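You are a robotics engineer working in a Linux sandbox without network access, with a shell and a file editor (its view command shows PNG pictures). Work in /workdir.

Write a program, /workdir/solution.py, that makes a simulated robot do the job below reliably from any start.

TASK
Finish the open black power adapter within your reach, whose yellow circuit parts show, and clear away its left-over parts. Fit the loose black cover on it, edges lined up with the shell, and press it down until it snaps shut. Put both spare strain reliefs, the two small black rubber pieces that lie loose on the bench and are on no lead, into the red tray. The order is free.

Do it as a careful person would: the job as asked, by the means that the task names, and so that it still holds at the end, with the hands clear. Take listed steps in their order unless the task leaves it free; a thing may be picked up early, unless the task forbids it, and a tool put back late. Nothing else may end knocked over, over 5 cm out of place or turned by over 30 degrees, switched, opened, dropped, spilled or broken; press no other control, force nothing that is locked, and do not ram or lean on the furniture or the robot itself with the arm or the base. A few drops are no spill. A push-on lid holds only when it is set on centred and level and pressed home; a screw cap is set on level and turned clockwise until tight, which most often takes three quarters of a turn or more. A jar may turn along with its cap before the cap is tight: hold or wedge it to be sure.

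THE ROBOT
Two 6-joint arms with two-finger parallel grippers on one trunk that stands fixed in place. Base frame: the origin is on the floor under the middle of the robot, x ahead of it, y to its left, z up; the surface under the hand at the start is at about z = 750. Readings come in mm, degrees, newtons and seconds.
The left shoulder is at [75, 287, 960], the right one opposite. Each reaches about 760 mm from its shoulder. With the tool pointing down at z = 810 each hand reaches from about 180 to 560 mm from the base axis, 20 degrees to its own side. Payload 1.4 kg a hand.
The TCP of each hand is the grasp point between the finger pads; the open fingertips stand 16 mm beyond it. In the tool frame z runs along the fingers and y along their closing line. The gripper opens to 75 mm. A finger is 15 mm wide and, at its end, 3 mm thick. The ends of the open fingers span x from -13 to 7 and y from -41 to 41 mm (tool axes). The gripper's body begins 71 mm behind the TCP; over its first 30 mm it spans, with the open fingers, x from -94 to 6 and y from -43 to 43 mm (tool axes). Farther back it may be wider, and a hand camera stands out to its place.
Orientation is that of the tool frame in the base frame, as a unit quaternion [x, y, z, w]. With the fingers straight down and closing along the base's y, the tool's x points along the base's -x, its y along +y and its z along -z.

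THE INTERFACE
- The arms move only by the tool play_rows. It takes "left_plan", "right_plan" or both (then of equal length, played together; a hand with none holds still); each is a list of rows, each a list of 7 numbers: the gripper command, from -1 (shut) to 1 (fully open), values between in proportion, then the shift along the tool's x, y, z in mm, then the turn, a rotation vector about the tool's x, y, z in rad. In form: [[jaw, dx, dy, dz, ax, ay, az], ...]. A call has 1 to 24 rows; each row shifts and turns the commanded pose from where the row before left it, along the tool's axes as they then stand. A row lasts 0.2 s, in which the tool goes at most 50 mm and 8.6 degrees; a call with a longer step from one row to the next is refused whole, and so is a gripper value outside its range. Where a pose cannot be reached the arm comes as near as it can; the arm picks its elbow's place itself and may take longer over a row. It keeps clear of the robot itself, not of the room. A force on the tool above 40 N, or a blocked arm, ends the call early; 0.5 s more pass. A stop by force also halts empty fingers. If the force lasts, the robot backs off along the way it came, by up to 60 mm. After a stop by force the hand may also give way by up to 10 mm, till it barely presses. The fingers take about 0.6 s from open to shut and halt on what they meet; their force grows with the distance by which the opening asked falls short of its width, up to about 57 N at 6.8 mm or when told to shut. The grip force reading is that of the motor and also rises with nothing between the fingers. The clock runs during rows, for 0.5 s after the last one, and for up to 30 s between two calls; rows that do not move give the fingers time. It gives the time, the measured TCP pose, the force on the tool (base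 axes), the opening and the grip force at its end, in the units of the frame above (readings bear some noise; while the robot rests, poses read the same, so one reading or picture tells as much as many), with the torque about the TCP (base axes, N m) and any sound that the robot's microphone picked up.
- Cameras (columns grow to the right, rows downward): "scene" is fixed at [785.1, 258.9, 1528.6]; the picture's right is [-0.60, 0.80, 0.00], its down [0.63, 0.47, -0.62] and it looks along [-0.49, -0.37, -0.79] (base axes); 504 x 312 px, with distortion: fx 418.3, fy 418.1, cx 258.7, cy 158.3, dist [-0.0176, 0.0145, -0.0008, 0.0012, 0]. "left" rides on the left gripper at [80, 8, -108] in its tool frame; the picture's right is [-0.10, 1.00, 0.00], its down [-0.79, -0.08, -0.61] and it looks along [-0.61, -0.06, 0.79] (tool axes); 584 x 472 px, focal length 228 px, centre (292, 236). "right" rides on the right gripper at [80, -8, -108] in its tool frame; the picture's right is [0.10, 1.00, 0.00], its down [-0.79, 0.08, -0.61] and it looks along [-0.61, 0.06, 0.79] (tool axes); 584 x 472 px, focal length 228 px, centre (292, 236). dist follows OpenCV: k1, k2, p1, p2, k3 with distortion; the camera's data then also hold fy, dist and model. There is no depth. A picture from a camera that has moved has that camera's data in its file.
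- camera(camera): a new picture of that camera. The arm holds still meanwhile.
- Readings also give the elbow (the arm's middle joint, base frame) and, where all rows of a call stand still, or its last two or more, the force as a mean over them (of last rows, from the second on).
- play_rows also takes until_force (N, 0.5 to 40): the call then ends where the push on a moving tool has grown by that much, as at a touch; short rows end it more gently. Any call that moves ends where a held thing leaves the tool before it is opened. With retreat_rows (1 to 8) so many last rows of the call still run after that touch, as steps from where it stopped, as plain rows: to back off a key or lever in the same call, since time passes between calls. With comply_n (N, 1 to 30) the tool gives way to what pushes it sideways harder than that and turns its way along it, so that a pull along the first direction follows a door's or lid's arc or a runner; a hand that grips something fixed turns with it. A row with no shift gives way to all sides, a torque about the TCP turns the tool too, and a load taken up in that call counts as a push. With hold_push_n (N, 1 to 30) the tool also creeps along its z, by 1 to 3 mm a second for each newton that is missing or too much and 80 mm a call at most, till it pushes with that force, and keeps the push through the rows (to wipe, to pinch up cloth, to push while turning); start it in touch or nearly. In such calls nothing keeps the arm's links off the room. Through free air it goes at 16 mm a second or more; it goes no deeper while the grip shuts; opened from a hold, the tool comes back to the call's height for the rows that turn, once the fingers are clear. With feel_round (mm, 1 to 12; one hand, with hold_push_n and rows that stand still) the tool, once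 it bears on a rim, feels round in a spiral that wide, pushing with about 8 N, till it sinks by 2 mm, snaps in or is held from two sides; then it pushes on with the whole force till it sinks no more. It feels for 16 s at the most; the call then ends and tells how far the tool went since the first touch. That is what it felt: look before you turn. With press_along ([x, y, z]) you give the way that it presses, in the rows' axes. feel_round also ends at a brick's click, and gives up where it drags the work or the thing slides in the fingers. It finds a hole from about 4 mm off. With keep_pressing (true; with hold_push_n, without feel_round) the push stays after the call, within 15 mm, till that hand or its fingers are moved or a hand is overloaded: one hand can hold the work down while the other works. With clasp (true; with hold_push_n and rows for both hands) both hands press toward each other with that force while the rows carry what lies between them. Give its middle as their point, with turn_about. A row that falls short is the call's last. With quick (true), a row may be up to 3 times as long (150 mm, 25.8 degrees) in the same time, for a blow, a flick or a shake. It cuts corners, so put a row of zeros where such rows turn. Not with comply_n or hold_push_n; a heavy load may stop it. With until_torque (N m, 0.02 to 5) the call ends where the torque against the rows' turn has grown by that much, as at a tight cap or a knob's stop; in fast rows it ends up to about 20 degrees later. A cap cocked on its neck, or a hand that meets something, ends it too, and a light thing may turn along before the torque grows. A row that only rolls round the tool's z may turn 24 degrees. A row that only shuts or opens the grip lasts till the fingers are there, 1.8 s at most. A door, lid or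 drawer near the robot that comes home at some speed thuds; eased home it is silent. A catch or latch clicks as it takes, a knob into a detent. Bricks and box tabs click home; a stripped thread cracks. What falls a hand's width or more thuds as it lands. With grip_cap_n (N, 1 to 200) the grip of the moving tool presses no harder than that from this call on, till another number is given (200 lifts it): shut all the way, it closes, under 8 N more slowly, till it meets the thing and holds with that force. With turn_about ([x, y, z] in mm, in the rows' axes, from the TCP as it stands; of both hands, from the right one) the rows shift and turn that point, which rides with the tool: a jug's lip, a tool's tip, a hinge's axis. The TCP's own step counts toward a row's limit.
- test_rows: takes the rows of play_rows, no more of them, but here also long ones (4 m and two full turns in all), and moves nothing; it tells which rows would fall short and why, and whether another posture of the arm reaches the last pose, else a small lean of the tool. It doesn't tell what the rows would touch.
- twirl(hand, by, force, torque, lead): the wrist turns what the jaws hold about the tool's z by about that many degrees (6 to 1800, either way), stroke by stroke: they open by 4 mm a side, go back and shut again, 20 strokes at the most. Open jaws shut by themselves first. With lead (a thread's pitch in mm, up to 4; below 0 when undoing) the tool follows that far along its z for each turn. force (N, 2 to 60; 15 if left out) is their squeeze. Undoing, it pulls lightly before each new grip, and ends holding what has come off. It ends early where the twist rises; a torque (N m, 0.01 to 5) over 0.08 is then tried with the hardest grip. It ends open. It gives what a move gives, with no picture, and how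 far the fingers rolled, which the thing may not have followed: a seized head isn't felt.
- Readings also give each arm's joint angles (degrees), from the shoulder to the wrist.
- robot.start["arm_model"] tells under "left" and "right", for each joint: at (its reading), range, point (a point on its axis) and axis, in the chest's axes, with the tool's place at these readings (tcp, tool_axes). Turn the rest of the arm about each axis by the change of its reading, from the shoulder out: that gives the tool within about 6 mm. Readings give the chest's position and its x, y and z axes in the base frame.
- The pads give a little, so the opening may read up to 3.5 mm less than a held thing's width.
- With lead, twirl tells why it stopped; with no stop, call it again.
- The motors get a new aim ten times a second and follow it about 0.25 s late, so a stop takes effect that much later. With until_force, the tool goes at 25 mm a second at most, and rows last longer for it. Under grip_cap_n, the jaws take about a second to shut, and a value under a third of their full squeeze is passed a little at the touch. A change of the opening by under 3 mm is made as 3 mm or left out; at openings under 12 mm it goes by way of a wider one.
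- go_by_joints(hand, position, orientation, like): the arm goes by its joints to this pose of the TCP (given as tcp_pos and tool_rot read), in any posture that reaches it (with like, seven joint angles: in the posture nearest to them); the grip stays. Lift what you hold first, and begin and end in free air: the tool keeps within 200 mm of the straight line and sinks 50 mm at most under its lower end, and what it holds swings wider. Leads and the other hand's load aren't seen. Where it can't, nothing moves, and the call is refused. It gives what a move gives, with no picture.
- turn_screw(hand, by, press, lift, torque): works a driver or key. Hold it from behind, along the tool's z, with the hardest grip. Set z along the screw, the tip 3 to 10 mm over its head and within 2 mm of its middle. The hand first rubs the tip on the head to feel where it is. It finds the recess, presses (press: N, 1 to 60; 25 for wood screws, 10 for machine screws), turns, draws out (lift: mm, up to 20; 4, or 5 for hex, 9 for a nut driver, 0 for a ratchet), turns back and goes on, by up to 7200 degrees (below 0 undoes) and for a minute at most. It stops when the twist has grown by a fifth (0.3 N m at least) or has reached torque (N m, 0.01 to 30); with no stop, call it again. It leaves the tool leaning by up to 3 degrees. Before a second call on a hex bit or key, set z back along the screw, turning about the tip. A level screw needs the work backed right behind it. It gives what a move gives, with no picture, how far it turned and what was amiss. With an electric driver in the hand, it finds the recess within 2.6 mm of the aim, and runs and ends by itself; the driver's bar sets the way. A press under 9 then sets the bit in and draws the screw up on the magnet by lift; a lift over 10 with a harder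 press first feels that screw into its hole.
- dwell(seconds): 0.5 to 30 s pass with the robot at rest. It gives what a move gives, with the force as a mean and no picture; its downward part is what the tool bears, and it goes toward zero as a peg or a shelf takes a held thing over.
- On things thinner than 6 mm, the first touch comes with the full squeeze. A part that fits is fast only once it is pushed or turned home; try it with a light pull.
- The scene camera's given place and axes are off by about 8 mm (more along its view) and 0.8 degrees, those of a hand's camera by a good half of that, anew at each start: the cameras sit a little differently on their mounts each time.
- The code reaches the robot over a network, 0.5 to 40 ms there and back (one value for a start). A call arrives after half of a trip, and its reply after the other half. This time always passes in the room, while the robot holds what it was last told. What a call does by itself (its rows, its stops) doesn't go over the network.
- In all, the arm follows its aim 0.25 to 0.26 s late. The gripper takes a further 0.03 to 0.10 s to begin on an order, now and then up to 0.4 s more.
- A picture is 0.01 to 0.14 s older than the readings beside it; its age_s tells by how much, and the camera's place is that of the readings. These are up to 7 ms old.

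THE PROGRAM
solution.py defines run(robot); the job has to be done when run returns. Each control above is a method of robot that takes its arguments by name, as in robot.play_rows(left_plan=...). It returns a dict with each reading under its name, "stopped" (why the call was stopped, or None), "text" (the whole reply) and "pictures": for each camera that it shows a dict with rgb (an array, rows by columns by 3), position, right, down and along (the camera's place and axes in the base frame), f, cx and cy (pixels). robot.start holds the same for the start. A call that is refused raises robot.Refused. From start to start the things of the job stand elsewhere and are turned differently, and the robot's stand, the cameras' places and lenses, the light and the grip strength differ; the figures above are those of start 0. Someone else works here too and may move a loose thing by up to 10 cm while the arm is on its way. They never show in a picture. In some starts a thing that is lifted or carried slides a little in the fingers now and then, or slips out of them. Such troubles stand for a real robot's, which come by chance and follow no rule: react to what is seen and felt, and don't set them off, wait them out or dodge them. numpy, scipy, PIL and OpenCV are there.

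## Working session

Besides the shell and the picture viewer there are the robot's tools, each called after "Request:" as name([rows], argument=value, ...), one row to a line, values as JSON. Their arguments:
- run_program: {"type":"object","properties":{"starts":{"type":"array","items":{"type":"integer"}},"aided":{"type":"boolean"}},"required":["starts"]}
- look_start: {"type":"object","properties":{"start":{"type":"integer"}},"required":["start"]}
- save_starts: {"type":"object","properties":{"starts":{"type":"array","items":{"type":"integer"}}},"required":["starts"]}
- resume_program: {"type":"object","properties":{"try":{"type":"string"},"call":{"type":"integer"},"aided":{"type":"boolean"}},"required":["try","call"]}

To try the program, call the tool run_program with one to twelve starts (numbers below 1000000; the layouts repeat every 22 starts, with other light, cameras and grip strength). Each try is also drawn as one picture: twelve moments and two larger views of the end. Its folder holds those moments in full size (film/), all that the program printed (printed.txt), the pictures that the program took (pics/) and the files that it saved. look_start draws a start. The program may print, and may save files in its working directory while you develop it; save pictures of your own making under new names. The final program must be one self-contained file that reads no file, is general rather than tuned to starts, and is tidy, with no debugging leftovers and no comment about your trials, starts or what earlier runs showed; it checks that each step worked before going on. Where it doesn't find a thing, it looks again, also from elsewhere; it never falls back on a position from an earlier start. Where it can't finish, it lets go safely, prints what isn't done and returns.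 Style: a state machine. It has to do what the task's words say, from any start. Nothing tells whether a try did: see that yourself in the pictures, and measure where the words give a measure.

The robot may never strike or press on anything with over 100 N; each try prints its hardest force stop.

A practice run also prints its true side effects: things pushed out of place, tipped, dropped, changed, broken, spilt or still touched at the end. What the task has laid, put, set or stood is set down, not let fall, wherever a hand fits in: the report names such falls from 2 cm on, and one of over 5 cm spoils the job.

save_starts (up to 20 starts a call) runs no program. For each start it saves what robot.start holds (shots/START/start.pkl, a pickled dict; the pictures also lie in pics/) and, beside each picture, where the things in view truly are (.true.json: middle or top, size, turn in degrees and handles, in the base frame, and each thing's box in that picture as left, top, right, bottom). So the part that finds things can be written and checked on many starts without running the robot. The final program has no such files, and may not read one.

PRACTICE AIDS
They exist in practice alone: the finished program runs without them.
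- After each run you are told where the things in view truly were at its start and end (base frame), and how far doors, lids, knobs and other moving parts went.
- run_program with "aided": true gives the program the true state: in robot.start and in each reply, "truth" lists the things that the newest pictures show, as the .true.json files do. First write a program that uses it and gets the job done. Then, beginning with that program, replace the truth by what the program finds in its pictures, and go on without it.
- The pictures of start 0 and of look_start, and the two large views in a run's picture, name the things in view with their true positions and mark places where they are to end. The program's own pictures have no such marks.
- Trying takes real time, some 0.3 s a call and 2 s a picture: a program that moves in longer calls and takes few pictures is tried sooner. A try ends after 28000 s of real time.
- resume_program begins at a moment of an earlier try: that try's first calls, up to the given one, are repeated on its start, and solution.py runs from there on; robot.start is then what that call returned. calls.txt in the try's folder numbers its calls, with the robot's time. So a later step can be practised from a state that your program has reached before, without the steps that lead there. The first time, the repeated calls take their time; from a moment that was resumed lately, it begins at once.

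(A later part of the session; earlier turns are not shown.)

```bash
cd /workdir; cat src/b_vision.py
```

```text
# ---------------------------------------------------------------- pictures

def sample(image, pixels):
    pixels = np.asarray(pixels, np.float32)
    grid = pixels.reshape(-1, pixels.shape[-2], 2)
    values = cv2.remap(image, grid[..., 0], grid[..., 1], cv2.INTER_LINEAR, borderMode=cv2.BORDER_REPLICATE)
    return values.reshape(pixels.shape[:-1] + image.shape[2:])


def disk(size):
    return cv2.getStructuringElement(cv2.MORPH_ELLIPSE, (size, size))


def grown(mask, margin):
    return cv2.dilate(mask.astype(np.uint8), disk(2 * margin + 1)) > 0


def opened(mask, size):
    return cv2.morphologyEx(mask.astype(np.uint8), cv2.MORPH_OPEN, disk(size)) > 0


def closed(mask, size):
    return cv2.morphologyEx(mask.astype(np.uint8), cv2.MORPH_CLOSE, disk(size)) > 0


def ramp(value, low, high):
    return np.clip((value - low) / (high - low), 0, 1)


def woodiness(rgb):
    r, g, b = np.moveaxis(rgb, -1, 0) + 1
    hue = (g - b) / np.maximum(r - b, 1)
    return ramp((r - b) / (r + b), 0.06, 0.14) * ramp(hue, 0.2, 0.3) * ramp(hue, 0.95, 0.85) * ramp(r, 50, 70)


def redness(rgb):
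    r, g, b = np.moveaxis(rgb, -1, 0)
    return ramp((r - np.maximum(1.3 * g, b)) / (r + 20), 0.15, 0.35)


def white_balance(picture):
    """The gains that undo a camera's colour cast: the commonest colour in a view of the room is grey."""
    colours = cv2.GaussianBlur(np.float32(picture["rgb"]), (0, 0), 1.5).reshape(-1, 3)
    colours = np.log(colours[(colours.min(axis=1) > 15) & (colours.max(axis=1) < 250)])
    bins = np.arange(-1.215, 1.22, 0.03)
    counts = np.histogram2d(colours[:, 0] - colours[:, 1], colours[:, 2] - colours[:, 1], bins)[0]
    red, blue = bins[list(np.unravel_index(cv2.GaussianBlur(counts, (0, 0), 1).argmax(), counts.shape))] + 0.015
    return np.exp([-red, 0, 0.04 - blue])


class View:
    """A picture, the pose of its camera, and the pixels that the hand hides."""

    def __init__(self, picture, gains=1.0):
        self.rgb = np.float32(picture["rgb"] * gains)
        glaring = picture["rgb"][..., 2] > 252
        self.rgb[glaring] = self.rgb[glaring].max(axis=1, keepdims=True)
        self.regain(1)
        self.focal = picture["f"]
        self.centre = np.array([picture["cx"], picture["cy"]]) - 0.5
        axes = np.array([picture["right"], picture["down"], picture["along"]], float).T
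        self.pose = frame(Rotation.from_matrix(axes).as_matrix(), picture["position"])
        self.hidden = np.zeros(self.rgb.shape[:2], np.uint8)
        self.near_tray = grown(opened(redness(self.rgb) > 0.5, 7), 7)
        self.placed = False

    def regain(self, gains):
        self.rgb = np.float32(self.rgb * gains)
        r, g, b = np.moveaxis(self.rgb, -1, 0)
        self.warmth = r - b
        # Low on black things alone, also where they shine.
        self.lightness = 0.65 * (r + np.maximum(r - b, 0) + np.maximum(2 * g - r - b, 0))

    @property
    def middle(self):
        """The y along the bench about which the camera sees it."""
        eye, axis = self.pose[:3, 3], self.pose[:3, 2]
        return np.clip(eye[1] + axis[1] * (eye[2] - BOARD_Z) / max(-axis[2], 0.5), -150, 150)

    def balance(self):
        """Give the boards their usual colour."""
        spots = box((-55, -40, -25, 25, 45, 65), self.middle + np.arange(-300, 300, 10), [BOARD_Z])
        pixels = self.project(spots)
        colours = sample(self.rgb, pixels)[self.shows(pixels)]
        colours = colours[woodiness(colours) > 0.5]
        if len(colours) > 20:
            self.regain(BOARD_COLOUR / np.median(colours, axis=0))

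    def project(self, points, pose=None):
        pose = self.pose if pose is None else pose
        local = (points - pose[:3, 3]) @ pose[:3, :3]
        return self.focal * local[..., :2] / np.maximum(local[..., 2:], 1.0) + self.centre

    def rays(self, pixels):
        return np.c_[(pixels - self.centre) / self.focal, np.ones(len(pixels))] @ self.pose[:3, :3].T

    def silhouette(self, points, margin=0):
        """Mask of a convex thing, grown by margin pixels."""
        mask = np.zeros_like(self.hidden)
        pixels = np.clip(self.project(points), -5000, 5000)
        cv2.fillConvexPoly(mask, cv2.convexHull(np.round(pixels).astype(np.int32)), 1)
        return cv2.dilate(mask, disk(2 * margin + 1)) if margin else mask

    def shows(self, pixels, also_hidden=0):
        rows, columns = self.hidden.shape
        u, v = np.moveaxis(np.round(np.clip(pixels, -9, 9999)).astype(int), -1, 0)
        inside = (u > 2) & (u < columns - 3) & (v > 2) & (v < rows - 3)
        hidden = self.hidden | also_hidden
        return inside & (hidden[np.clip(v, 0, rows - 1), np.clip(u, 0, columns - 1)] == 0)

    def downward_pixels(self):
        """A thin grid of the free pixels that look down, and their rays."""
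        rows, columns = self.hidden.shape
        pixels = np.mgrid[6:columns:7, 6:rows:6].reshape(2, -1).T
        rays = self.rays(pixels)
        keep = self.shows(pixels, self.near_tray) & (rays[:, 2] < -0.3 * norm(rays, axis=1))
        return pixels[keep], rays[keep]


class TopView:
    """A picture redrawn on a level plane, one pixel a mm; rows run along x."""

    def __init__(self, view, height, xs=(-220, 220), ys=(-400, 330)):
        self.origin, self.height, self.eye = np.array([xs[0], ys[0]]), height, view.pose[:3, 3]
        self.x, self.y = np.mgrid[xs[0]:xs[1], ys[0]:ys[1]]
        points = np.dstack([self.x, self.y, np.full(self.x.shape, height)])
        self.pixels = view.project(points)
        self.distance = norm(points - self.eye, axis=2)
        self.valid = view.shows(self.pixels) & (self.eye[2] - height > 0.3 * self.distance)
        self.rgb = sample(view.rgb, self.pixels)

    def at_height(self, points, height):
        """Where the lines of sight through these points come to that height."""
        return self.eye + (points - self.eye) * (height - self.eye[2]) / (points[..., 2:] - self.eye[2])

    def behind(self, image, points):
        """The values of an image of this plane where these points show in it."""
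        return sample(np.float32(image), (self.at_height(points, self.height)[..., :2] - self.origin)[..., ::-1])

    def blobs(self, mask):
        """The points (x, y) of each connected part of the mask, the largest first."""
        count, labels = cv2.connectedComponents((mask & self.valid).astype(np.uint8))
        cells = np.argwhere(labels)
        owner = labels[cells[:, 0], cells[:, 1]]
        return sorted((cells[owner == k] + self.origin for k in range(1, count)), key=len, reverse=True)


# ----------------------------------------------------------- model fitting

GLOW = 0.2      # pixels by which a bright ground eats into a dark thing


def search(score, spread, rounds=10, count=250):
    """The step, of about that spread, with the highest score (cross-entropy method)."""
    random = np.random.default_rng(0)
    spread = np.asarray(spread, float)
    mean, shape = np.zeros(len(spread)), np.eye(len(spread))
    for _ in range(rounds):
        trials = random.multivariate_normal(mean, shape, count)
        best = trials[np.argsort(-score(trials * spread))[:count // 10]]
        shape = 0.7 * (best - mean).T @ (best - mean) / len(best) + 0.15 * shape
        mean = best.mean(axis=0)
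    return mean * spread


def robust_fit(residuals, step, spread, scale):
    """Gauss-Newton on residuals in pixels, with a prior of that spread about zero."""
    free = np.flatnonzero(spread)
    prior = (1.5 / np.asarray(spread, float)[free]) ** 2
    step = np.array(step, float)
    for _ in range(4):
        error = residuals(step)
        slope = np.stack([residuals(step + 1e-3 * np.eye(len(step))[k]) - error for k in free], axis=1) / 1e-3
        weighted = slope.T / (1 + (error / scale) ** 2) ** 2
        step[free] -= np.linalg.solve(weighted @ slope + np.diag(prior), weighted @ error + prior * step[free])
    return step


def steepest_rise(image, pixels, normals, reach):
    """Where the image rises most along each normal, and by how much."""
    if not len(pixels):
        return pixels, np.zeros(0)
    offsets = np.arange(-reach - 1.5, reach + 1.6, 0.5)
    lines = pixels[:, None] + offsets[:, None] * normals[:, None]
    across = (normals[:, ::-1] * [-1, 1])[:, None]
    profile = sum(sample(image, lines + k * across) for k in (-1, 0, 1)) / 3
    rise, offsets = profile[:, 4:] - profile[:, :-4], offsets[3:-3]
    peak = np.argmax(rise[:, 1:-1] * (1 - 0.3 * (offsets / reach) ** 2), axis=1)
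    before, top, after = (rise[np.arange(len(peak)), peak + k] for k in range(3))
    shift = offsets[peak] + 0.5 * np.clip(0.5 * (before - after) / np.minimum(before - 2 * top + after, -1e-6), -1, 1)
    return pixels + shift[:, None] * normals, top


def outline(view, shape, pose, spacing=1.5):
    """Points of a convex shape that lie on its outline in the view, and the outward normals."""
    pixels = view.project(apply(pose, shape))
    first = cv2.convexHull(pixels.astype(np.float32), returnPoints=False)[:, 0]
    second = np.roll(first, -1)
    sides = pixels[second] - pixels[first]
    ends = np.r_[0, np.cumsum(norm(sides, axis=1))]
    places = np.linspace(0, ends[-1], int(np.clip(ends[-1] / spacing, 3, 400)), endpoint=False)
    side = np.searchsorted(ends, places, "right") - 1
    length = np.diff(ends)[side, None]
    share = (places - ends[side])[:, None] / length
    normals = sides[side, ::-1] * [1, -1] / length
    normals *= np.sign(np.sum(normals * (pixels[first[side]] - pixels.mean(axis=0))))
    return shape[first[side]] * (1 - share) + shape[second[side]] * share, normals


def align_outline(view, image, points, normals, pose, spread):
    """Coarse: the pose near the given one at which the image is brighter just outside the outline."""
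    soft = cv2.GaussianBlur(image, (0, 0), 1.2)
    arms = points @ pose[:3, :3].T

    def contrast(steps):
        pixels = view.project(arms @ turn(steps[:, 3:]).transpose(0, 2, 1) + pose[:3, 3] + steps[:, None, :3])
        rise = sample(soft, pixels + 2 * normals) - sample(soft, pixels - 2 * normals)
        return np.clip(rise, -30, 70).mean(axis=1)

    return nudged(pose, search(contrast, spread))


def line_normals(view, points, along, toward):
    """The pixels of points on lines that run along one direction, and their normals toward another."""
    pixels = view.project(points)
    normals = (view.project(points + along) - pixels)[:, ::-1] * [-1, 1]
    normals /= norm(normals, axis=1)[:, None] + 1e-9
    return pixels, normals * np.sign(np.sum(normals * (view.project(points + toward) - pixels), axis=1))[:, None]


def fit_shape(view, shape, pose, spread, coarse=None, hidden=0, image=None):
    """Fit a dark convex thing by its outline; gives its pose and the share of its visible outline that lies on an edge."""
    image = view.lightness if image is None else image

    def visible_outline(at):
        points, normals = outline(view, shape, at)
        seen = view.shows(view.project(apply(at, points)), hidden)
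        return points[seen], normals[seen]

    if len(visible_outline(pose)[0]) < 12:
        return pose, 0.0
    if coarse is not None:
        pose = align_outline(view, image, *visible_outline(pose), pose, coarse)
    step = np.zeros(6)
    for reach in (4, 2.5, 2):
        points, normals = visible_outline(nudged(pose, step))
        edges, rise = steepest_rise(image, view.project(apply(nudged(pose, step), points)), normals, reach)
        clear = rise > 18
        if clear.sum() < 12:
            return pose, 0.0

        def residuals(trial):
            pixels = view.project(apply(nudged(pose, trial), points[clear]))
            return np.sum((pixels - edges[clear]) * normals[clear], axis=1) - GLOW

        step = robust_fit(residuals, step, spread, reach / 2.5)
    return nudged(pose, step), np.sum(abs(residuals(step)) < 1) / len(points)


# --------------------------------------------------------------- the bench

def wood_layout(x):
    """Weights for where the bench shows wood and where it does not."""
    return 1.0 * ((x > TRIM_EDGE) & (x < BOARDS_FAR)) - 2.5 * (abs(x) < GROOVE_HALF)


def bench_match(view, yaw):
    """How well the wood in a view fits a bench turned by yaw, and that bench's distance."""
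    pixels, rays = view.downward_pixels()
    spots = view.pose[:2, 3] + rays[:, :2] * (BOARD_Z - view.pose[2, 3]) / rays[:, 2:]
    votes = (woodiness(view.rgb[pixels[:, 1], pixels[:, 0]]) - 0.4) * (norm(spots, axis=1) < 800)
    bins = np.arange(-800, 801, 4)
    profile = np.histogram(spots @ turn([0, 0, yaw])[:2, 0], bins, weights=votes)[0]
    match = np.correlate(profile, wood_layout(np.arange(-200, 201, 4)), "same")
    return match.max(), bins[match.argmax()] + 2


def find_bench(scene, hand_views):
    """The bench frame in the base frame, roughly, from pictures placed in the base frame."""
    yaw = max(np.arange(-70, 70, 1.0), key=lambda angle: bench_match(scene, angle)[0])
    distance = np.median([bench_match(view, yaw)[1] for view in [scene] + hand_views])
    return flat(distance / np.cos(np.radians(yaw)), 0, 0, yaw)


def align_bench(view, tool, mount, spread):
    """Coarse: the tool pose near the given one at which the wood lies where it should."""
    view.pose = tool @ mount
    pixels, rays = view.downward_pixels()
    votes = woodiness(view.rgb[pixels[:, 1], pixels[:, 0]]) - 0.4
    lever = view.pose[:3, 3] - tool[:3, 3]

    def agreement(steps):
        turns = turn(steps[:, 3:])
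        eyes = tool[:3, 3] + steps[:, :3] + turns @ lever
        x = eyes[:, :1] + (BOARD_Z - 2 - eyes[:, 2:]) * (turns[:, 0] @ rays.T) / (turns[:, 2] @ rays.T)
        return wood_layout(x) @ votes - np.sum((steps / np.maximum(spread, 1e-9)) ** 2, axis=1)

    return nudged(tool, search(agreement, spread, rounds=12))


def bench_edges(view, reach):
    """Edge points for the bench's lines: line numbers, model points, pixels, normals; and how many were tried."""
    along = view.middle + 120 * np.sinh(np.linspace(-2, 2, 160))
    lines = np.repeat(np.arange(len(BENCH_LINES)), len(along))
    x, z, side = BENCH_LINES[lines].T
    points = np.c_[x, np.tile(along, len(BENCH_LINES)), z]
    pixels, normals = line_normals(view, points, [0, 1, 0], side[:, None] * [1, 0, 0])
    seen = view.shows(pixels, view.near_tray) & (apply(inv(view.pose), points)[:, 2] > 20)
    # The boards' near edge is marked by their white face, which shows from the front alone.
    seen &= (x != BOARDS_NEAR) | (view.pose[0, 3] < BOARDS_NEAR - 30)
    edges, rise = steepest_rise(view.warmth, pixels[seen], normals[seen], reach)
    clear = rise > 12
    return lines[seen][clear], points[seen][clear], edges[clear], normals[seen][clear], seen.sum()


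def fit_bench(view, tool, mount, spread):
    """Fit the tool pose to the bench's edges; gives it and the share of them that agree."""
    step = np.zeros(6)
    for reach in (7, 4, 2, 2):
        view.pose = nudged(tool, step) @ mount
        lines, points, edges, normals, tried = bench_edges(view, reach)
        if len(lines) < 30:
            return tool, 0.0

        def residuals(trial):
            return np.sum((view.project(points, nudged(tool, trial) @ mount) - edges) * normals, axis=1)

        step = robust_fit(residuals, step, spread, reach / 2.5)
    agreeing = np.bincount(lines[abs(residuals(step)) < 0.8], minlength=len(BENCH_LINES))
    return nudged(tool, step), agreeing.sum() / tried if np.sum(agreeing >= 8) >= 3 else 0.0


def scene_view(picture, bench):
    """A picture of the fixed camera, placed by the bench's edges."""
    view = View(picture)
    lens = np.array([[picture["f"], 0, view.centre[0]], [0, picture["fy"], view.centre[1]], [0, 0, 1]])
    view = View({**picture, "rgb": cv2.undistort(picture["rgb"], lens, np.asarray(picture["dist"], float))},
                white_balance(picture))
    spread, fixed = np.array([14, 0, 4, 0.5, 0.5, 0.8]), np.eye(4)
    view.pose = fit_bench(view, align_bench(view, inv(bench) @ view.pose, fixed, spread), fixed, spread)[0]
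    view.balance()
    return view


def fit_mount(views, mount, opening):
    """The camera's true pose on the hand, from the fingertips in pictures at that opening."""
    view = views[0]
    # The fingers stay dark in all the pictures while what lies behind them changes.
    image = np.max([other.lightness for other in views], axis=0)
    kept, view.pose = view.pose, mount
    tips = [outline(view, fingertip(opening, side), np.eye(4), 1.0) for side in (1, -1)]
    points, normals = (np.vstack(part) for part in zip(*tips))
    points, normals = points[points[:, 2] > 4], normals[points[:, 2] > 4]
    spread = np.array([5, 5, 7, 0, 0, 0])
    step = between(np.eye(4), align_outline(view, image, points, normals, np.eye(4), spread))
    for reach in (3, 2):
        edges, rise = steepest_rise(image, view.project(points + step[:3]), normals, reach)

        def residuals(trial):
            return np.sum((view.project(points + trial[:3]) - edges) * normals, axis=1) * (rise > 25)

        step = robust_fit(residuals, step, spread, reach / 2.5)
    good = (abs(residuals(step)) < 1) & (rise > 25)
    view.pose = kept
    support = min(good[points[:, 1] > 0].mean(), good[points[:, 1] < 0].mean())
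    return frame(mount[:3, :3], mount[:3, 3] - step[:3]), support
```

```bash
cd /workdir; cat src/d_things.py src/e_reliefs.py; cat dev/trace.py dev/res.py dev/x23.py dev/tr.sh dev/logtail.py
```

```text
# -------------------------------------------------------------- the things

def yellow(rgb):
    r, g, b = np.moveaxis(rgb, -1, 0)
    return (g > 0.85 * r) & (g < 1.2 * r) & (g - b > 0.2 * g) & (g > 110)


def black(rgb):
    r, g, b = np.moveaxis(rgb, -1, 0)
    return (r < 180) & (r - b < 0.2 * r + 8) & (g - (r + b) / 2 < 0.06 * g + 6)


def long_axis(blob):
    """The middle of a blob's least rectangle, the yaw of its long side, and its sides."""
    middle, sides, angle = cv2.minAreaRect(blob.astype(np.float32))
    return np.array(middle), wrapped(angle + 90 * (sides[1] > sides[0]), 180), sorted(sides, reverse=True)


def within_reach(spot, bench):
    return norm(apply(bench, [*spot[:2], 0])[:2]) < 780


def shell_clutter(view, shell):
    """Pixels at which the circuit parts, the lead and the boards' white face break the shell's outline."""
    parts = box((-46, 48), (-25, 25), (SHELL_HEIGHT, PARTS_HEIGHT))
    lead = box((-74, -48), LEAD_EXIT + np.array([-6.5, 4.5]), (12, 22))
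    face = box([BOARDS_NEAR], shell[1, 3] + np.array([-80, 80]), (BENCH_Z, BOARD_Z))
    return view.silhouette(apply(shell, parts), 1) | view.silhouette(apply(shell, lead), 1) | view.silhouette(face, 3)


def rim_offset(view, shell):
    """How far along the shell its near rim, a light line over the even end wall, shows from its place; or None."""
    offsets = np.arange(-12, 8.8, 0.1)
    pixels = view.project(apply(shell, box(NEAR_RIM + offsets, range(-9, 20), [SHELL_HEIGHT])))
    if not view.shows(pixels).all() or not -200 < apply(inv(shell), view.pose[:3, 3])[0] < -80:
        return None
    r, _, b = sample(view.rgb, pixels).T
    grey = np.maximum(b - 2 * np.maximum(r - 1.15 * b, 0), 0)      # low on the circuit board and on the bench
    profile = np.float32([np.percentile(grey.reshape(len(offsets), -1), 25, axis=1)])
    found = []
    for blur in (1, 1.7):
        model = np.interp(np.arange(-5, 1.8 * blur, 0.1) / blur, (-1.3, -0.2, 0.2, 1.4), (0, 1, 1, -0.4))
        match = cv2.matchTemplate(profile, np.float32([model]), cv2.TM_CCOEFF_NORMED)[0]
        found.append((match.max(), offsets[match.argmax()] + 5))
    match, offset = max(found)
    return offset if match > 0.8 else None


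def fit_shell(view, shell, spread, coarse=None, hidden=0):
    """Fit the open shell; spread and coarse are given as x, y, yaw."""
    def fit(pose, steps, first=None):
        steps, first = (None if given is None else np.insert(given, 2, [0, 0, 0]) for given in (steps, first))
        return fit_shape(view, SHELL, pose, steps, first, hidden | shell_clutter(view, pose))

    shell, support = fit(shell, spread, coarse)
    offset = rim_offset(view, shell)
    return (shell, support) if offset is None else fit(shell @ flat(offset, 0, 0, 0), [0, *spread[1:]])


def lies_open(view, shell):
    """Whether the yellow transformer shows in the shell."""
    top = box(TRANSFORMER[0] + np.arange(-9, 10), TRANSFORMER[1] + np.arange(-9, 10), [30])
    pixels = view.project(apply(shell, top))
    return np.mean(yellow(sample(view.rgb, pixels)) & view.shows(pixels)) > 0.15


def find_shell(view, bench):
    """The open adapter's pose, found by its yellow transformer, or None."""
    tops, rims = TopView(view, BOARD_Z + 30), TopView(view, BOARD_Z + 12)
    case = cv2.GaussianBlur(np.float32(woodiness(rims.rgb) < 0.5) * (rims.rgb[..., 0] < 120), (0, 0), 2)
    band = rounded_box(CASE_LENGTH, CASE_WIDTH, 6, [(0, 3)])[:, :2]
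    band = np.vstack([band * share + np.roll(band, 1, axis=0) * (1 - share) for share in np.linspace(0, 1, 9)])
    found = []
    for blob in tops.blobs(opened(closed(yellow(tops.rgb), 3), 11)):
        if not 450 < len(blob) < 2200 or not within_reach(blob.mean(axis=0), bench):
            continue
        poses = [flat(*blob.mean(axis=0), BOARD_Z, yaw) @ flat(-TRANSFORMER[0], -TRANSFORMER[1], 0, 0)
                 for yaw in range(-88, 90, 4)]

        def fit(pose):
            inside, outside = ((band * scale @ pose[:2, :2].T + pose[:2, 3] - rims.origin)[:, ::-1]
                               for scale in (1, [1.25, 1.45]))
            return np.mean(sample(case, inside) - sample(case, outside))

        found.append(fit_shell(view, max(poses, key=fit), [5, 5, 3], [4, 4, 3]))
    return max(found, key=lambda fit: fit[1]) if found else (None, 0.0)


def wire_contrast(view, shell):
    """How clearly the dark output wire crosses the pale circuit board on its way to the shell's side."""
    lines = box(np.arange(-42, -28, 0.5), range(-21, -16), [19]).reshape(-1, 5, 3)
    light = brightness(sample(view.rgb, view.project(apply(shell, lines))))
    return np.median(cv2.morphologyEx(light, cv2.MORPH_BLACKHAT, np.ones((9, 1), np.uint8))[4:-4].max(axis=0))


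def find_cases(view, bench, shape, shell=None):
    """Smooth black boxes of the adapter's size that lie flat on the bench: poses and supports, the best first."""
    top = TopView(view, BOARD_Z + shape[:, 2].max() - 4)
    mask = black(top.rgb)
    if shell is not None:
        mask &= sample(view.silhouette(apply(shell, OPEN_ADAPTER)), top.pixels) == 0
    found = []
    for blob in top.blobs(opened(closed(mask, 3), 37)):
        middle, yaw, _ = long_axis(blob)
        if 2500 < len(blob) < 14000 and within_reach(middle, bench):
            ground = ground_under(flat(*middle, 0, yaw))
            found.append(fit_shape(view, shape, flat(*middle, ground, yaw), [5, 5, 1, 1, 1, 3], [7, 7, 0, 0, 0, 5]))
    return sorted(found, key=lambda fit: -fit[1])


def find_tray(view, bench):
    """The red tray's pose, and how well its silhouette matches the red patch."""
    top = TopView(view, TRAY_RIM_Z, xs=(-220, 400))
    blobs = [blob for blob in top.blobs(closed(redness(top.rgb) > 0.5, 15))
             if len(blob) > 12000 and within_reach(blob.mean(axis=0), bench)]
    if not blobs:
        return None, 0.0
    middle, yaw, sides = long_axis(blobs[0])
    red = redness(view.rgb)
    fits = []
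    # Part of the tray may be out of sight, so each corner of the red patch is tried as one of the tray's.
    for quarter, seen in ((0, sides), (90, sides[::-1])):
        for corner in box((-1, 1), (-1, 1), [0]) * (np.r_[seen, 0] / 2 - TRAY.max(axis=0)):
            tray, _ = fit_shape(view, TRAY, flat(*middle, BENCH_Z, yaw + quarter) @ flat(*corner, 0),
                                [9, 9, 0, 0, 0, 5], [10, 10, 0, 0, 0, 5], image=np.float32(255 - 255 * red))
            inside, around = (view.silhouette(apply(tray, TRAY), margin) > view.hidden for margin in (0, 30))
            fits.append((tray, np.sum(inside & (red > 0.5)) / (np.sum(inside | around & (red > 0.5)) + 1)))
    return max(fits, key=lambda fit: fit[1])

# ------------------------------------------------------ the strain reliefs

def brightness(rgb):
    """On a log scale, so that an edge counts alike on light and on dark ground."""
    return np.log(0.4 * rgb[..., 0] + 0.6 * rgb[..., 1] + 8).astype(np.float32)


def resting(view, point):
    """Where a relief lies that shows at this point: in the groove, on the boards or beside them."""
    eye = view.pose[:3, 3]
    groove, boards, bench = (eye + (point - eye) * (ground + RELIEF_HEIGHT - eye[2]) / (point[2] - eye[2])
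                             for ground in (GROOVE_Z, BOARD_Z, BENCH_Z))
    return groove if abs(groove[0]) < GROOVE_HALF - 2 else boards if BOARDS_NEAR < boards[0] < BOARDS_FAR else bench


def fit_relief(view, spot, reach=5):
    """Fit a strain relief near a spot: its pose, the contrast of its outline, and its support."""
    image = 100 * brightness(view.rgb)
    shifts = box(range(-reach, reach + 1), range(-reach, reach + 1), [0])[:, None]
    scale = view.focal / apply(inv(view.pose), spot)[2]
    found = []
    for yaw in range(0, 360, 15):
        points, normals = outline(view, RELIEF, flat(*spot, yaw))
        pixels = view.project(apply(flat(*spot, yaw), points) + shifts)
        rise = sample(image, pixels + (1 + scale) * normals) - sample(image, pixels - 0.8 * normals)
        contrast = (np.clip(rise, -30, 60) * view.shows(pixels)).mean(axis=1)
        found.append((contrast.max(), yaw, spot + shifts[contrast.argmax(), 0]))
    contrast, yaw, spot = max(found, key=lambda fit: fit[0])
    pose, support = fit_shape(view, RELIEF, flat(*resting(view, spot), yaw), [2, 2, 0, 0, 0, 10], image=image)
    return pose, contrast, support


class Ground(TopView):
    """The bench near a camera, and what lies on it. Bare, the bench looks alike all along its length."""

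    def __init__(self, view):
        super().__init__(view, BOARD_Z + 1, xs=(-260, 330), ys=(-480, 380))
        self.view = view
        self.valid &= (self.distance < 480) & (self.x > BENCH_EDGE)
        # The bright trim mirrors the room, so its shades tell nothing.
        self.light = np.minimum(brightness(self.rgb), np.where(self.x < TRIM_EDGE + 2, 4.7, 9).astype(np.float32))
        self.usual = np.ma.median(np.ma.array(self.light, mask=~self.valid), axis=1).filled(0)[:, None]
        self.darkening = (self.usual - self.light) * self.valid
        self.dark = black(self.rgb) & (self.darkening > 0.5)
        self.cases = np.zeros_like(self.dark)
        for blob in self.blobs(opened(self.dark, 7)):
            self.cases[tuple((blob - self.origin).T)] = len(blob) > 600
        self.cases = closed(self.cases, 33)
        wood = (self.x > TRIM_EDGE) & (self.x < BOARDS_FAR) & (abs(self.x - BENCH_LINES[:, :1, None]).min(axis=0) > 6)
        self.cloth = wood & (abs(self.x) > GROOVE_HALF) & (woodiness(self.rgb) < 0.2) & (self.rgb[..., 0] < 235)
        self.cloth = opened(self.cloth & ~self.dark & self.valid, 7)

    def specks(self):
        """Spots that are darker than the bench to either side of them."""
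        dips = cv2.morphologyEx(self.light, cv2.MORPH_BLACKHAT, np.ones((1, 35), np.uint8))
        dips = cv2.GaussianBlur(np.minimum(dips, 0.8) * self.valid, (0, 0), 3.5)
        peaks = (dips == cv2.dilate(dips, disk(15))) & (dips > np.where(self.usual > 4.5, 0.4, 0.22))
        blocked = self.cases | ~self.valid & (self.x > BENCH_EDGE)
        peaks &= ~grown(blocked, 10) & (self.distance < 2 * (self.eye[2] - BOARD_Z))
        return [resting(self.view, np.r_[cell + self.origin, self.height]) for cell in np.argwhere(peaks)]

    def covered_by(self, relief, margin):
        return sample(self.view.silhouette(apply(relief, RELIEF), margin), self.pixels) > 0

    def on_lead(self, relief):
        """Whether a thin dark line runs on from an end, as it does from the plug and from a fitted relief."""
        lines = np.minimum(self.darkening, cv2.morphologyEx(self.light, cv2.MORPH_BLACKHAT, disk(11)))
        fan = np.array([[(x, y, -2) for y in np.linspace(-1, 1, 21) * (0.45 * x - 2.5)] for x in range(13, 28)])
        ahead, back = (np.percentile(self.behind(lines, apply(relief, fan * [side, 1, 1])).max(axis=1), 20)
                       for side in (1, -1))
        return ahead > 0.3 + 0.3 * (abs(relief[0, 3]) < GROOVE_HALF) or back > 0.7

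    def lies_free(self, relief):
        """Whether it is black, on no lead, and has bare bench round it."""
        colour = np.median(self.behind(self.rgb, apply(relief, box(range(-8, 4), (-1, 0, 1), [0]))), axis=0)
        own = self.covered_by(relief, 2)
        ring = grown(own, 4) & ~own
        odd = (abs(self.darkening) > 0.75) | self.cloth | (redness(self.rgb) > 0.5)
        return black(colour) and colour[0] < 90 and odd[ring].mean() < 0.13 and not self.on_lead(relief)

    def reliefs(self):
        """The poses of the loose strain reliefs, the clearest first."""
        found = []
        fits = [fit_relief(self.view, spot) for spot in self.specks()]
        for pose, contrast, support in sorted(fits, key=lambda fit: -fit[1] * fit[2]):
            apart = all(norm(pose[:2, 3] - other[:2, 3]) > 17 for other in found)
            if contrast > 30 and support > 0.42 and apart and BENCH_EDGE + 2 < pose[0, 3] < 280 and self.lies_free(pose):
                found.append(pose)
        return found

    def heights(self, without=None):
        """How high the bench, or whatever lies there, reaches at each spot."""
        heights = cv2.dilate(np.float32(surface_height(self.x)), disk(3))
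        dark = self.dark if without is None else self.dark & ~self.covered_by(without, 4)
        for mask, margin, top in ((dark, 2, heights + 5), (opened(dark, 5), 2, heights + 11), (self.cloth, 3, heights + 12),
                                  (self.cases, 3, BOARD_Z + 40), (opened(redness(self.rgb) > 0.5, 9), 10, TRAY_RIM_Z)):
            heights = np.where(grown(mask & self.valid, margin), np.maximum(heights, top), heights)
        return heights

    def intrusion(self, heights, points):
        """How deep the deepest of these points would sink into something."""
        cells = np.clip(np.round(points[..., :2] - self.origin).astype(int), 0, np.array(heights.shape) - 1)
        return np.maximum(heights[cells[..., 0], cells[..., 1]] - points[..., 2], 0).max(axis=-1)


def plan_grip(arm, ground, relief, tried=()):
    """The best grip on a relief, across it or by its ends: the tool's pose, its opening and the yaw; or None."""
    heights, middle = ground.heights(relief), relief[:3, 3] - [0, 0, RELIEF_HEIGHT]
    grips = []
    for yaw in np.r_[0, 180, yaw_of(relief) + np.arange(0, 360, 10)]:
        offset = yaw - yaw_of(relief)
        place = flat(*middle, yaw)
        lean = arm.lean_for([raised(place, 50)], range(0, 41, 5)) if abs(wrapped(offset, 90)) < 35 else None
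        if lean is None:
            continue
        extent = (RELIEF @ turn([0, 0, offset]))[:, 1]
        awkward = (0.08 * abs(wrapped(offset, 90)) + 1.2 * (abs(wrapped(offset, 180)) > 45) + 0.04 * lean
                   + 0.06 * max(arm.GOOD_BEND - arm.bend(tip_at(place, lean)), 0)
                   + 0.004 * abs(wrapped(yaw - arm.heading(middle)))
                   + sum(abs(wrapped(yaw - old, 180)) < 25 for old in tried))
        for gaps in box((3, 5, 8), (3, 5, 8), [0])[:, :2]:
            low, high = extent.min() - gaps[0], extent.max() + gaps[1]
            points = hand_points(high - low)
            for ahead in range(-5, 7):
                pose = tip_at(place @ flat(ahead + 0.09 * lean - 6, (low + high) / 2, 0, 0), lean)
                depth = ground.intrusion(heights, apply(pose, points))
                grips.append((awkward + np.sum(3 / gaps) + 0.04 * ahead ** 2 + depth, depth, pose, high - low, yaw))
    grips = [grip for grip in grips if grip[1] < 7]
    return min(grips, key=lambda grip: grip[0])[2:] if grips else None


def reliefs_in(view, tray):
    """Where small black things lie on the tray's floor, in the tray's frame."""
    top = TopView(view, TRAY_FLOOR_Z + RELIEF_HEIGHT, xs=(-220, 400))
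    floor = np.all(abs((np.dstack([top.x, top.y]) - tray[:2, 3]) @ tray[:2, :2]) < TRAY_FLOOR, axis=2)
    tint = (top.rgb[..., 0] - top.rgb[..., 1]) / (top.rgb[..., 0] + 30)
    dark = (tint < 0.42) & (top.rgb[..., 0] < 130) & closed(redness(top.rgb) > 0.5, 31)
    red, found = redness(top.rgb) > 0.5, []
    for blob in top.blobs(opened(dark & floor, 3)):
        own = np.zeros_like(floor)
        own[tuple((blob - top.origin).T)] = True
        if 40 < len(blob) < 600 and red[grown(own, 5) & ~grown(own, 3)].mean() > 0.8:
            found += [apply(inv(tray), [*blob.mean(axis=0), 0])[:2]] * (1 + (len(blob) > 190))
    return found


def plan_release(arm, tray, taken):
    """A tool pose on the tray's floor, well clear of its rim and of what lies in it; or None."""
    poses, hand = [], hand_points(30)
    for spot in box(range(-60, 61, 15), range(-36, 37, 12), [TRAY_FLOOR_Z - BENCH_Z]):
        apart = min([40] + [norm(spot[:2] - other) for other in taken])
        for lean in range(0, 41, 8):
            pose = tip_at(flat(*apply(tray, spot), arm.heading(apply(tray, spot))), lean)
            points = apply(inv(tray) @ pose, hand)
            beside = abs(np.min(TRAY_FLOOR + 10 - abs(points[:, :2]), axis=1)) - 7
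            clearance = min(np.maximum(beside, points[:, 2] + BENCH_Z - TRAY_RIM_Z).min(), 20)
            bend = min(arm.bend(raised(pose, 75)), arm.GOOD_BEND) if clearance > 3 and apart > 22 else 0
            if bend > arm.LEAST_BEND:
                poses.append((clearance + 0.5 * (bend + apart) - 0.1 * lean - 0.05 * norm(spot[:2]), pose))
    return max(poses, key=lambda pose: pose[0])[1] if poses else None

# ---- development only
import os as _os
def P(p): return np.r_[p[:3,3], Rotation.from_matrix(p[:3,:3]).as_rotvec(degrees=True)]
def F(p): return '(%.1f %.1f %.1f y%.1f)' % (*p[:3,3], yaw_of(p)) if p is not None else None
def _truth(job):
    for n,k,r in job.robot.log[::-1]:
        if r.get('truth'): return r['truth']
    return []
def _wire(job):
    T=_truth(job); a=[u for u in T if u['name']=='closed power adapter']
    for t in T:
        if t['name']=='output wire' and a:
            return np.int32(apply(inv(flat(*a[0]['centre'][:2], 756, a[0]['yaw'] + 90)), t['corners']).round()).tolist()
_last={}
def _wrap(cls,name,show):
    f=getattr(cls,name)
    def g(self,*a,**k):
        r=f(self,*a,**k); t=show(self,r,*a)
        if t: print(t)
        return r
    g.__name__=name; setattr(cls,name,g)
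def _state(name):
    f=getattr(Job,name)
    def g(self):
        print('== %s #%d' % (name,len(self.robot.log)-1))
        _pickle.dump((name,{k:v for k,v in vars(self).items() if k not in('robot','left','right','views','ground')},[{k:v for k,v in vars(a).items() if k!='robot'} for a in self.arms]),open('state%d.pkl'%(len(self.robot.log)-1),'wb'))
        return f(self)
    g.__name__=name; setattr(Job,name,g)
for _n in 'find_adapter tuck_wire grip_cover line_up_cover check_seat seat_cover lay_cover_aside square_cover press_cover check_cover check_tray find_relief grip_relief place_relief'.split():
    if hasattr(Job,_n): _state(_n)
_VIEWS=[]
def _keep(self,v):
    v.tool,v.opening,v.side,v.call=self.pose,self.opening,self.side,len(self.robot.log)-1
    d={k:x for k,x in vars(v).items() if k not in('warmth','lightness')}; d['rgb']=np.float16(v.rgb); _VIEWS.append(d); _last['view']=d
    return None if v.placed else '  unplaced #%d'%v.call
_wrap(Arm,'look',_keep)
_wrap(Arm,'calibrate',lambda s,r,v:'  mount %s %s'%(s.calibrated,between(s.nominal_mount,s.mount)[:3]))
_wrap(Arm,'creep',lambda s,r,p,*a:None if r else '  creep failed %s F%.1f'%(between(s.pose,p),s.force[2]))
_wrap(Arm,'feel_down',lambda s,r,*a:'  feel %s tip z %.1f'%(r,apply(s.pose,[6,0,16])[2]))
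_wrap(Arm,'set_opening',lambda s,r,w:'  grip %.1f'%s.opening if w==0 and s.opening>1 else None)
def _shell(s,r,v,*a):
    _last['view']['shell']=s.shell; _last['view']['wire']=_wire(s)
    if not r: return '  no shell #%d'%v.call
    if s.left.pose[2,3]<BOARD_Z+70 and not s.left.holding: return '  shell %s tip %s wire %.2f %s'%(F(s.shell),apply(inv(s.shell)@s.left.pose,[6,-37.5,16]),wire_contrast(v,s.shell),(_wire(s) or ['?'])[0::3])
_wrap(Job,'see_shell',_shell)
_wrap(Job,'see_cover',lambda s,r,v:None if r else '  no cover #%d'%v.call)
def _on(s,r,v):
    _last['view']['shell']=s.shell
    if r: _last['view']['held']=inv(s.left.pose)@s.cover
    return '  #%d on shell %s truth %s'%(v.call,P(inv(s.shell)@s.cover) if r else None,true_rel(s))
_wrap(Job,'see_cover_on_shell',_on)
def _held(s,r,v):
    _last['view']['shell']=s.shell; _last['view']['held']=s.held
    return '  #%d below %s rel %s shell %s'%(v.call,r,P(inv(s.shell)@s.left.pose@s.held),F(s.shell))
_wrap(Job,'see_shell_below',_held)
def _held2(s,r,v):
    _last['view']['shell']=s.shell; _last['view']['held']=s.held
    return None if r else '  #%d held not seen'%v.call
_wrap(Job,'see_held_cover',_held2)
def true_rel(job):
    T={t['name']:t for t in _truth(job)}; a=T.get('closed power adapter'); k=T.get('adapter cover')
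    if not (a and k): return None
    return '%s yaw %d tilt %d | adapter %s %d %d'%(apply(inv(flat(*a['centre'][:2],765.5,a['yaw']+90)),k['centre']),k['yaw']-a['yaw'],k['tilt'],a['centre'][:2],a['yaw'],a['tilt'])
def _tray(s,r,v):
    if 'view' in _last and getattr(v,'call',0): _last['view']['tray']=s.tray
    return None if r else '  no tray'
_wrap(Job,'see_tray',_tray)
_wrap(Job,'see_relief',lambda s,r,*a:'  relief %s %s'%(r,F(s.relief)))
_pg=plan_grip
def plan_grip(*a):
    g=_pg(*a); print('  plan',g and 'lean %d open %d skew %d'%(tilt_of(g[0]),g[1],wrapped(g[2]-yaw_of(a[2])))); return g
_fr=fit_relief
def fit_relief(view,spot,reach=None):
    r=_fr(view,spot,reach or 5)
    if reach: print('  refit %s c%d s%.2f'%(F(r[0]),r[1],r[2]))
    return r
_ri=reliefs_in
def reliefs_in(view,tray):
    r=_ri(view,tray); print('  tray %s has %s'%(F(tray),np.int32(r).tolist())); return r
_run0=run
import builtins as _b
_out=open('trace.txt','w')
def print(*a):
    _b.print(*a,file=_out,flush=True)
    if str(a[0]).startswith(('Not done','Traceback','calls')): _b.print(*a)
def run(robot):
    try: _run0(robot)
    finally:
        _pickle.dump(_VIEWS,open('views.pkl','wb')); print('calls',len(robot.log),'pictures',len(_VIEWS))
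import glob as _glob
def resumed(robot,run,call=None):
    if call is None:
        clocks={int(l.split()[0]):float(l.split()[1]) for l in open(f'/workdir/runs/{run}/calls.txt') if l[0].isdigit()}
        calls=[int(f.split('state')[-1][:-4]) for f in _glob.glob(f'/workdir/runs/{run}/state*.pkl')]
        call=min(calls,key=lambda c:abs(clocks.get(c,0)-robot.start['clock']))
    name,J,A=_pickle.load(open(f'/workdir/runs/{run}/state{call}.pkl','rb')); print('resumed at',call,name)
    job=Job.__new__(Job); vars(job).update(J); job.robot=robot; arms=[]
    for d in A:
        a=Arm.__new__(Arm); vars(a).update(d); a.robot=robot; arms.append(a)
    job.left,job.right=arms; job.views={a:[] for a in arms}
    return job,getattr(job,name)
def rel(job):
    T={t['name']:t for t in _truth(job)}; w=T.get('strain relief'); return w and (w['tilt'],w['foot_top_z'])
def square(job):
    arm=job.left; lean=tilt_of(arm.pose)
    at=lambda z: tip_at(job.shell@flat(-3,0,z,0),lean)
    arm.set_opening(75); arm.move(at(24),8); arm.creep(at(7),[3,1.2,1.5],1.2)
    arm.set_opening(0,grip_cap_n=25); robot=job.robot; robot.camera(camera='left'); print('  squeezed',true_rel(job),rel(job))
    arm.set_opening(75,grip_cap_n=25); robot.camera(camera='left'); print('  opened',true_rel(job),rel(job))
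    arm.rise(50,10); job.see_cover_on_shell(arm.look())
def _run0(robot):
    job,_=resumed(robot,RUN); job.see_cover_on_shell(job.left.look()); arm=job.left
    job.shell[1,3]=job.cover[1,3]
    square(job)
    for k in range(2):
        arm.sounds.clear()
        mid=job.cover@flat(1,0,19,0); mid=flat(*mid[:3,3],yaw_of(job.cover)); lean=arm.lean_for([mid],range(9,41,3))
        arm.set_opening(0,grip_cap_n=20); arm.move(tip_at(raised(mid,18),lean)); arm.creep(tip_at(raised(mid,8),lean),[1.5,1.5,2.5],2)
        arm.feel_down(tip_at(raised(mid,-12),lean)); touch=arm.joints; arm.look(); print('  touch lean',lean,apply(inv(job.shell)@arm.pose,[6,0,16]),true_rel(job))
        for f in (10,20,25,29):
            r=arm.push(f,touch); robot.camera(camera='left')
            print('  push',f,r,'F',arm.force,arm.sounds,true_rel(job),rel(job))
            if not r or arm.sounds: break
        arm.push(0,touch); arm.rise(35); arm.set_opening(75); job.see_cover_on_shell(arm.look())
        if arm.sounds[-1:]==['snap']: break
#!/bin/bash
# short trace
cut -c1-${W:-150} /workdir/runs/$1/trace.txt | awk '/below True/{l=$0; n++; next} /^  no (shell|cover)/{m++; next} {if(l!=""){print l " (" n ")"; l=""; n=0} if(m){print "  (" m " misses)"; m=0} print}' | grep -v "^  shell (\|^  mount" | head -${2:-70}


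# ---- development only
import pickle as _pickle, traceback as _tb
np.set_printoptions(precision=1, suppress=True, linewidth=200)
class _Logged:
    def __init__(self, robot):
        self._robot, self.start, self.Refused, self.log = robot, robot.start, robot.Refused, [("start", {}, robot.start)]
    def __getattr__(self, name):
        def call(**kw):
            reply = getattr(self._robot, name)(**kw)
            self.log.append((name, kw, reply))
            extra = [l for l in reply["text"].split("\n") if not l.startswith(("left_", "right_", "chest", "clock", "left joints", "right joints", "taken", "went by", "stops so far"))]
            if extra: print("   #%d %s:" % (len(self.log) - 1, name), " | ".join(extra)[:300])
            return reply
        return call
_run = run
def run(robot):
    logged = _Logged(robot)
    try:
        _run(logged)
    except Exception:
        print(_tb.format_exc())
    finally:
        _pickle.dump(logged.log, open("log.pkl", "wb"))
```

```bash
cd /workdir; ls runs | tail -20; for s in 45 50; do echo "--- $s"; dev/tr.sh 058_start$s 60; done
```

```text
048_start0
048_start9
049_start0
050_start0
051_start0
052_start0
053_start44
053_start53
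054_start45
054_start46
054_start47
054_start48
054_start49
054_start50
058_start45
058_start49
058_start50
058_start51
058_start52
058_start54
--- 45
== find_adapter #4
  (2 misses)
== tuck_wire #11
== grip_cover #66
  grip 57.5
== line_up_cover #89
  #105 below True rel [ 1.5  0.3 38.5  0.  -0.4  0.1] shell (-16.3 -54.2 756.0 y2.0) (2)
== seat_cover #105
  #140 below True rel [ 1.2 -0.2 25.6  0.1 -0.4 -0. ] shell (-16.1 -53.7 756.0 y2.0) (2)
== check_cover #142
  #143 on shell [ 0.   0.  18.3 -0.3 -1.7 -0. ] truth [ 2.1  0.6 20.5] yaw 0 tilt 2 | adapter [524.0, -22.0] -133 0
== square_cover #143
  grip 57.8
  #169 on shell [ 0.   0.  18.9 -1.1 -1.5 -0. ] truth [ 2.8 -0.1 20.5] yaw 1 tilt 2 | adapter [524.0, -21.0] -133 0
== press_cover #169
  feel True tip z 795.6
== check_cover #205
  #206 on shell [ 0.   0.  18.1  0.2 -0.4  0. ] truth [ 7.1  1.2 18.5] yaw -1 tilt 0 | adapter [525.0, -22.0] -133 0
== square_cover #206
  grip 57.8
  #235 on shell [ 0.   0.  19.  -0.9 -0.1 -0. ] truth [ 7.1  1.2 18.5] yaw -1 tilt 1 | adapter [524.0, -22.0] -133 0
== press_cover #235
  feel True tip z 795.1
   #272 play_rows: stopped in row 5 (left hand): the arm was blocked (hand on something outside); the commanded pose is now the measured one
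== check_cover #275
  #276 on shell [ 0.   0.  18.   0.5 -0.4  0. ] truth [ 7.1  1.2 18.5] yaw -1 tilt 0 | adapter [530.0, -26.0] -133 0
== square_cover #276
  creep failed [18.7  7.   4.6  0.6 -4.3  0.6] F-2.1
  #284 on shell [ 0.   0.  19.  -1.1  0.5  0. ] truth [ 7.1  1.2 18.5] yaw -1 tilt 1 | adapter [530.0, -26.0] -133 0
== press_cover #284
  creep failed [15.2  4.   4.2  0.6 -4.5 -0. ] F-1.8
  feel True tip z 794.6
   #299 play_rows: stopped in row 5 (left hand): the arm was blocked (hand on something outside); the commanded pose is now the measured one
== check_cover #302
  #303 on shell [ 0.   0.  18.   1.1 -0.9  0. ] truth [ 7.7 -1.1 17.5] yaw 0 tilt 0 | adapter [532.0, -29.0] -132 0
== grip_cover #303
  #308 on shell [-0.   0.  18.   0.6 -0.5  0. ] truth [ 7.7 -1.1 17.5] yaw 0 tilt 0 | adapter [532.0, -29.0] -132 0
  #310 on shell [ 0.  -0.  18.5  0.2 -1.9  0. ] truth [ 7.7 -1.1 17.5] yaw 0 tilt 0 | adapter [532.0, -29.0] -132 0
  #312 on shell [ 0.   0.  18.7  0.4 -1.6  0. ] truth [ 7.7 -1.1 17.5] yaw 0 tilt 0 | adapter [532.0, -29.0] -132 0
  creep failed [18.9  7.3  8.8  0.7 -4.6  0.1] F-1.2
  grip 57.5
== lay_cover_aside #318
  feel True tip z 769.1
== find_adapter #324
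  (1 misses)
  #328 on shell None truth [ 7.1  0.  17.5] yaw 1 tilt 0 | adapter [601.0, 33.0] -135 0
  (1 misses)
  #330 on shell None truth [ 7.1  0.  17.5] yaw 1 tilt 0 | adapter [601.0, 33.0] -135 0
  (1 misses)
  #332 on shell None truth [ 7.1  0.  17.5] yaw 1 tilt 0 | adapter [601.0, 33.0] -135 0
  #332 on shell [ -1.2  -0.3  12.   -0.6 -14.    0. ] truth [ 7.1  0.  17.5] yaw 1 tilt 0 | adapter [601.0, 33.0] -135 0
== check_cover #332
  #333 on shell [  1.2  -1.1  10.7  -0.6 -14.9  -0.5] truth [ 7.1  0.  17.5] yaw 1 tilt 0 | adapter [601.0, 33.0] -135 0
== grip_cover #333
  #337 on shell [ 1.4 -3.4 17.9  0.1 -2.5 -0. ] truth [ 7.1  0.  17.5] yaw 1 tilt 0 | adapter [601.0, 33.0] -135 0
  #339 on shell [ 0.   0.  18.3 -0.  -1.6 -0. ] truth [ 7.1  0.  17.5] yaw 1 tilt 0 | adapter [601.0, 33.0] -135 0
  #341 on shell [ 0.   0.  18.5  0.  -1.1  0. ] truth [ 7.1  0.  17.5] yaw 1 tilt 0 | adapter [601.0, 33.0] -135 0
  creep failed [18.3  5.6 14.1  0.8 -5.1 -0.2] F-0.3
  grip 58.1
== lay_cover_aside #347
--- 50
== find_adapter #4
  (1 misses)
== tuck_wire #11
== grip_cover #52
  grip 57.4
== line_up_cover #71
  #80 below True rel [ 1.   0.2 40.6  0.4 -0.2 -0. ] shell (-17.1 104.3 757.0 y2.1) (2)
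== seat_cover #80
  #102 below True rel [ 1.2 -0.2 26.   0.2  0.1  0. ] shell (-17.2 104.7 757.0 y2.1) (1)
== check_cover #104
  #105 on shell [ 0.6  0.4 22.5 -5.8 -3.7 -0.3] truth [-0.7  0.7 23.5] yaw 0 tilt 7 | adapter [489.0, 84.0] -133 0
== square_cover #105
  grip 58.3
  #124 on shell [ 0.5 -0.9 21.4  6.8 -1.7 -0.4] truth [ 0.6 -2.1 22.5] yaw 0 tilt 7 | adapter [489.0, 85.0] -133 0
== grip_cover #124
  #129 on shell [ 0.3  1.2 21.7  6.8 -2.2 -0.2] truth [ 0.6 -2.1 22.5] yaw 0 tilt 7 | adapter [489.0, 85.0] -133 0
  #131 on shell [ 1.7  1.1 21.5  7.7 -0.9 -0.4] truth [ 0.6 -2.1 22.5] yaw 0 tilt 7 | adapter [489.0, 85.0] -133 0
  grip 57.3
== lay_cover_aside #138
  feel True tip z 763.0
== find_adapter #175
== tuck_wire #179
== grip_cover #209
  grip 57.4
== line_up_cover #230
  #249 below True rel [ 1.3  0.1 38.8  0.4 -0.4  0.2] shell (-17.0 104.7 757.0 y2.2) (2)
== seat_cover #249
  #294 below True rel [ 1.5 -0.5 25.9 -0.  -0.  -0. ] shell (-17.1 106.4 757.0 y2.2) (4)
== check_cover #296
  #297 on shell [ 0.2 -1.9 21.9  0.  -3.1  0.1] truth [-0.   0.  23.5] yaw 0 tilt 1 | adapter [489.0, 84.0] -133 0
== square_cover #297
  grip 57.9
  #313 on shell [ 0.6  0.3 21.8 -6.7 -5.2 -0.8] truth [ 0.7  0.7 23.5] yaw 0 tilt 7 | adapter [489.0, 85.0] -133 0
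== grip_cover #313
  #318 on shell [ 0.3  2.7 22.2 -5.9 -4.9 -0.5] truth [ 0.7  0.7 23.5] yaw 0 tilt 7 | adapter [489.0, 85.0] -133 0
  #320 on shell [ 1.   2.3 21.9 -6.3 -4.1 -0.6] truth [ 0.7  0.7 23.5] yaw 0 tilt 7 | adapter [489.0, 85.0] -133 0
  grip 58.5
== lay_cover_aside #330
  feel True tip z 763.0
== find_adapter #369
== tuck_wire #373
== grip_cover #401
  grip 57.4
== line_up_cover #421
  #457 below True rel [ 2.1 -0.5 38.6  0.  -0.5 -0.1] shell (-13.3 99.5 756.9 y9.8) (3)
== seat_cover #457
  creep failed [ 1.5  2.4 -8.8  0.4 -0.4 -0. ] F-3.5
  #473 below True rel [-1.2 -0.4 33.5 -0.4  0.6  0.2] shell (-13.4 97.8 756.9 y9.8) (1)
== line_up_cover #473
  #481 below True rel [ 0.7  0.3 38.4 -0.   0.2 -0.1] shell (-13.2 97.4 756.9 y9.8) (2)
== seat_cover #481
  creep failed [ 3.   0.8 -8.7  0.2 -0.7 -0.1] F-2.7
  #498 below True rel [-3.6 -0.6 33.4 -0.2  1.1  0. ] shell (-13.0 97.9 756.9 y9.8) (1)
== line_up_cover #498
  #506 below True rel [ 1.2 -0.1 39.4  0.  -0.1 -0. ] shell (-12.8 98.4 756.9 y9.8) (2)
== seat_cover #506
  creep failed [-0.6  1.7 -7.2  0.4 -0.2 -0.2] F-2.2
  #523 below True rel [-2.6 -0.8 32.1 -0.4  0.3  0.4] shell (-9.3 98.0 756.9 y9.8) (1)
== line_up_cover #523
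  #542 below True rel [ 1.4  0.1 38.5  0.1 -0.5  0.2] shell (-9.2 98.5 756.9 y9.8) (2)
```

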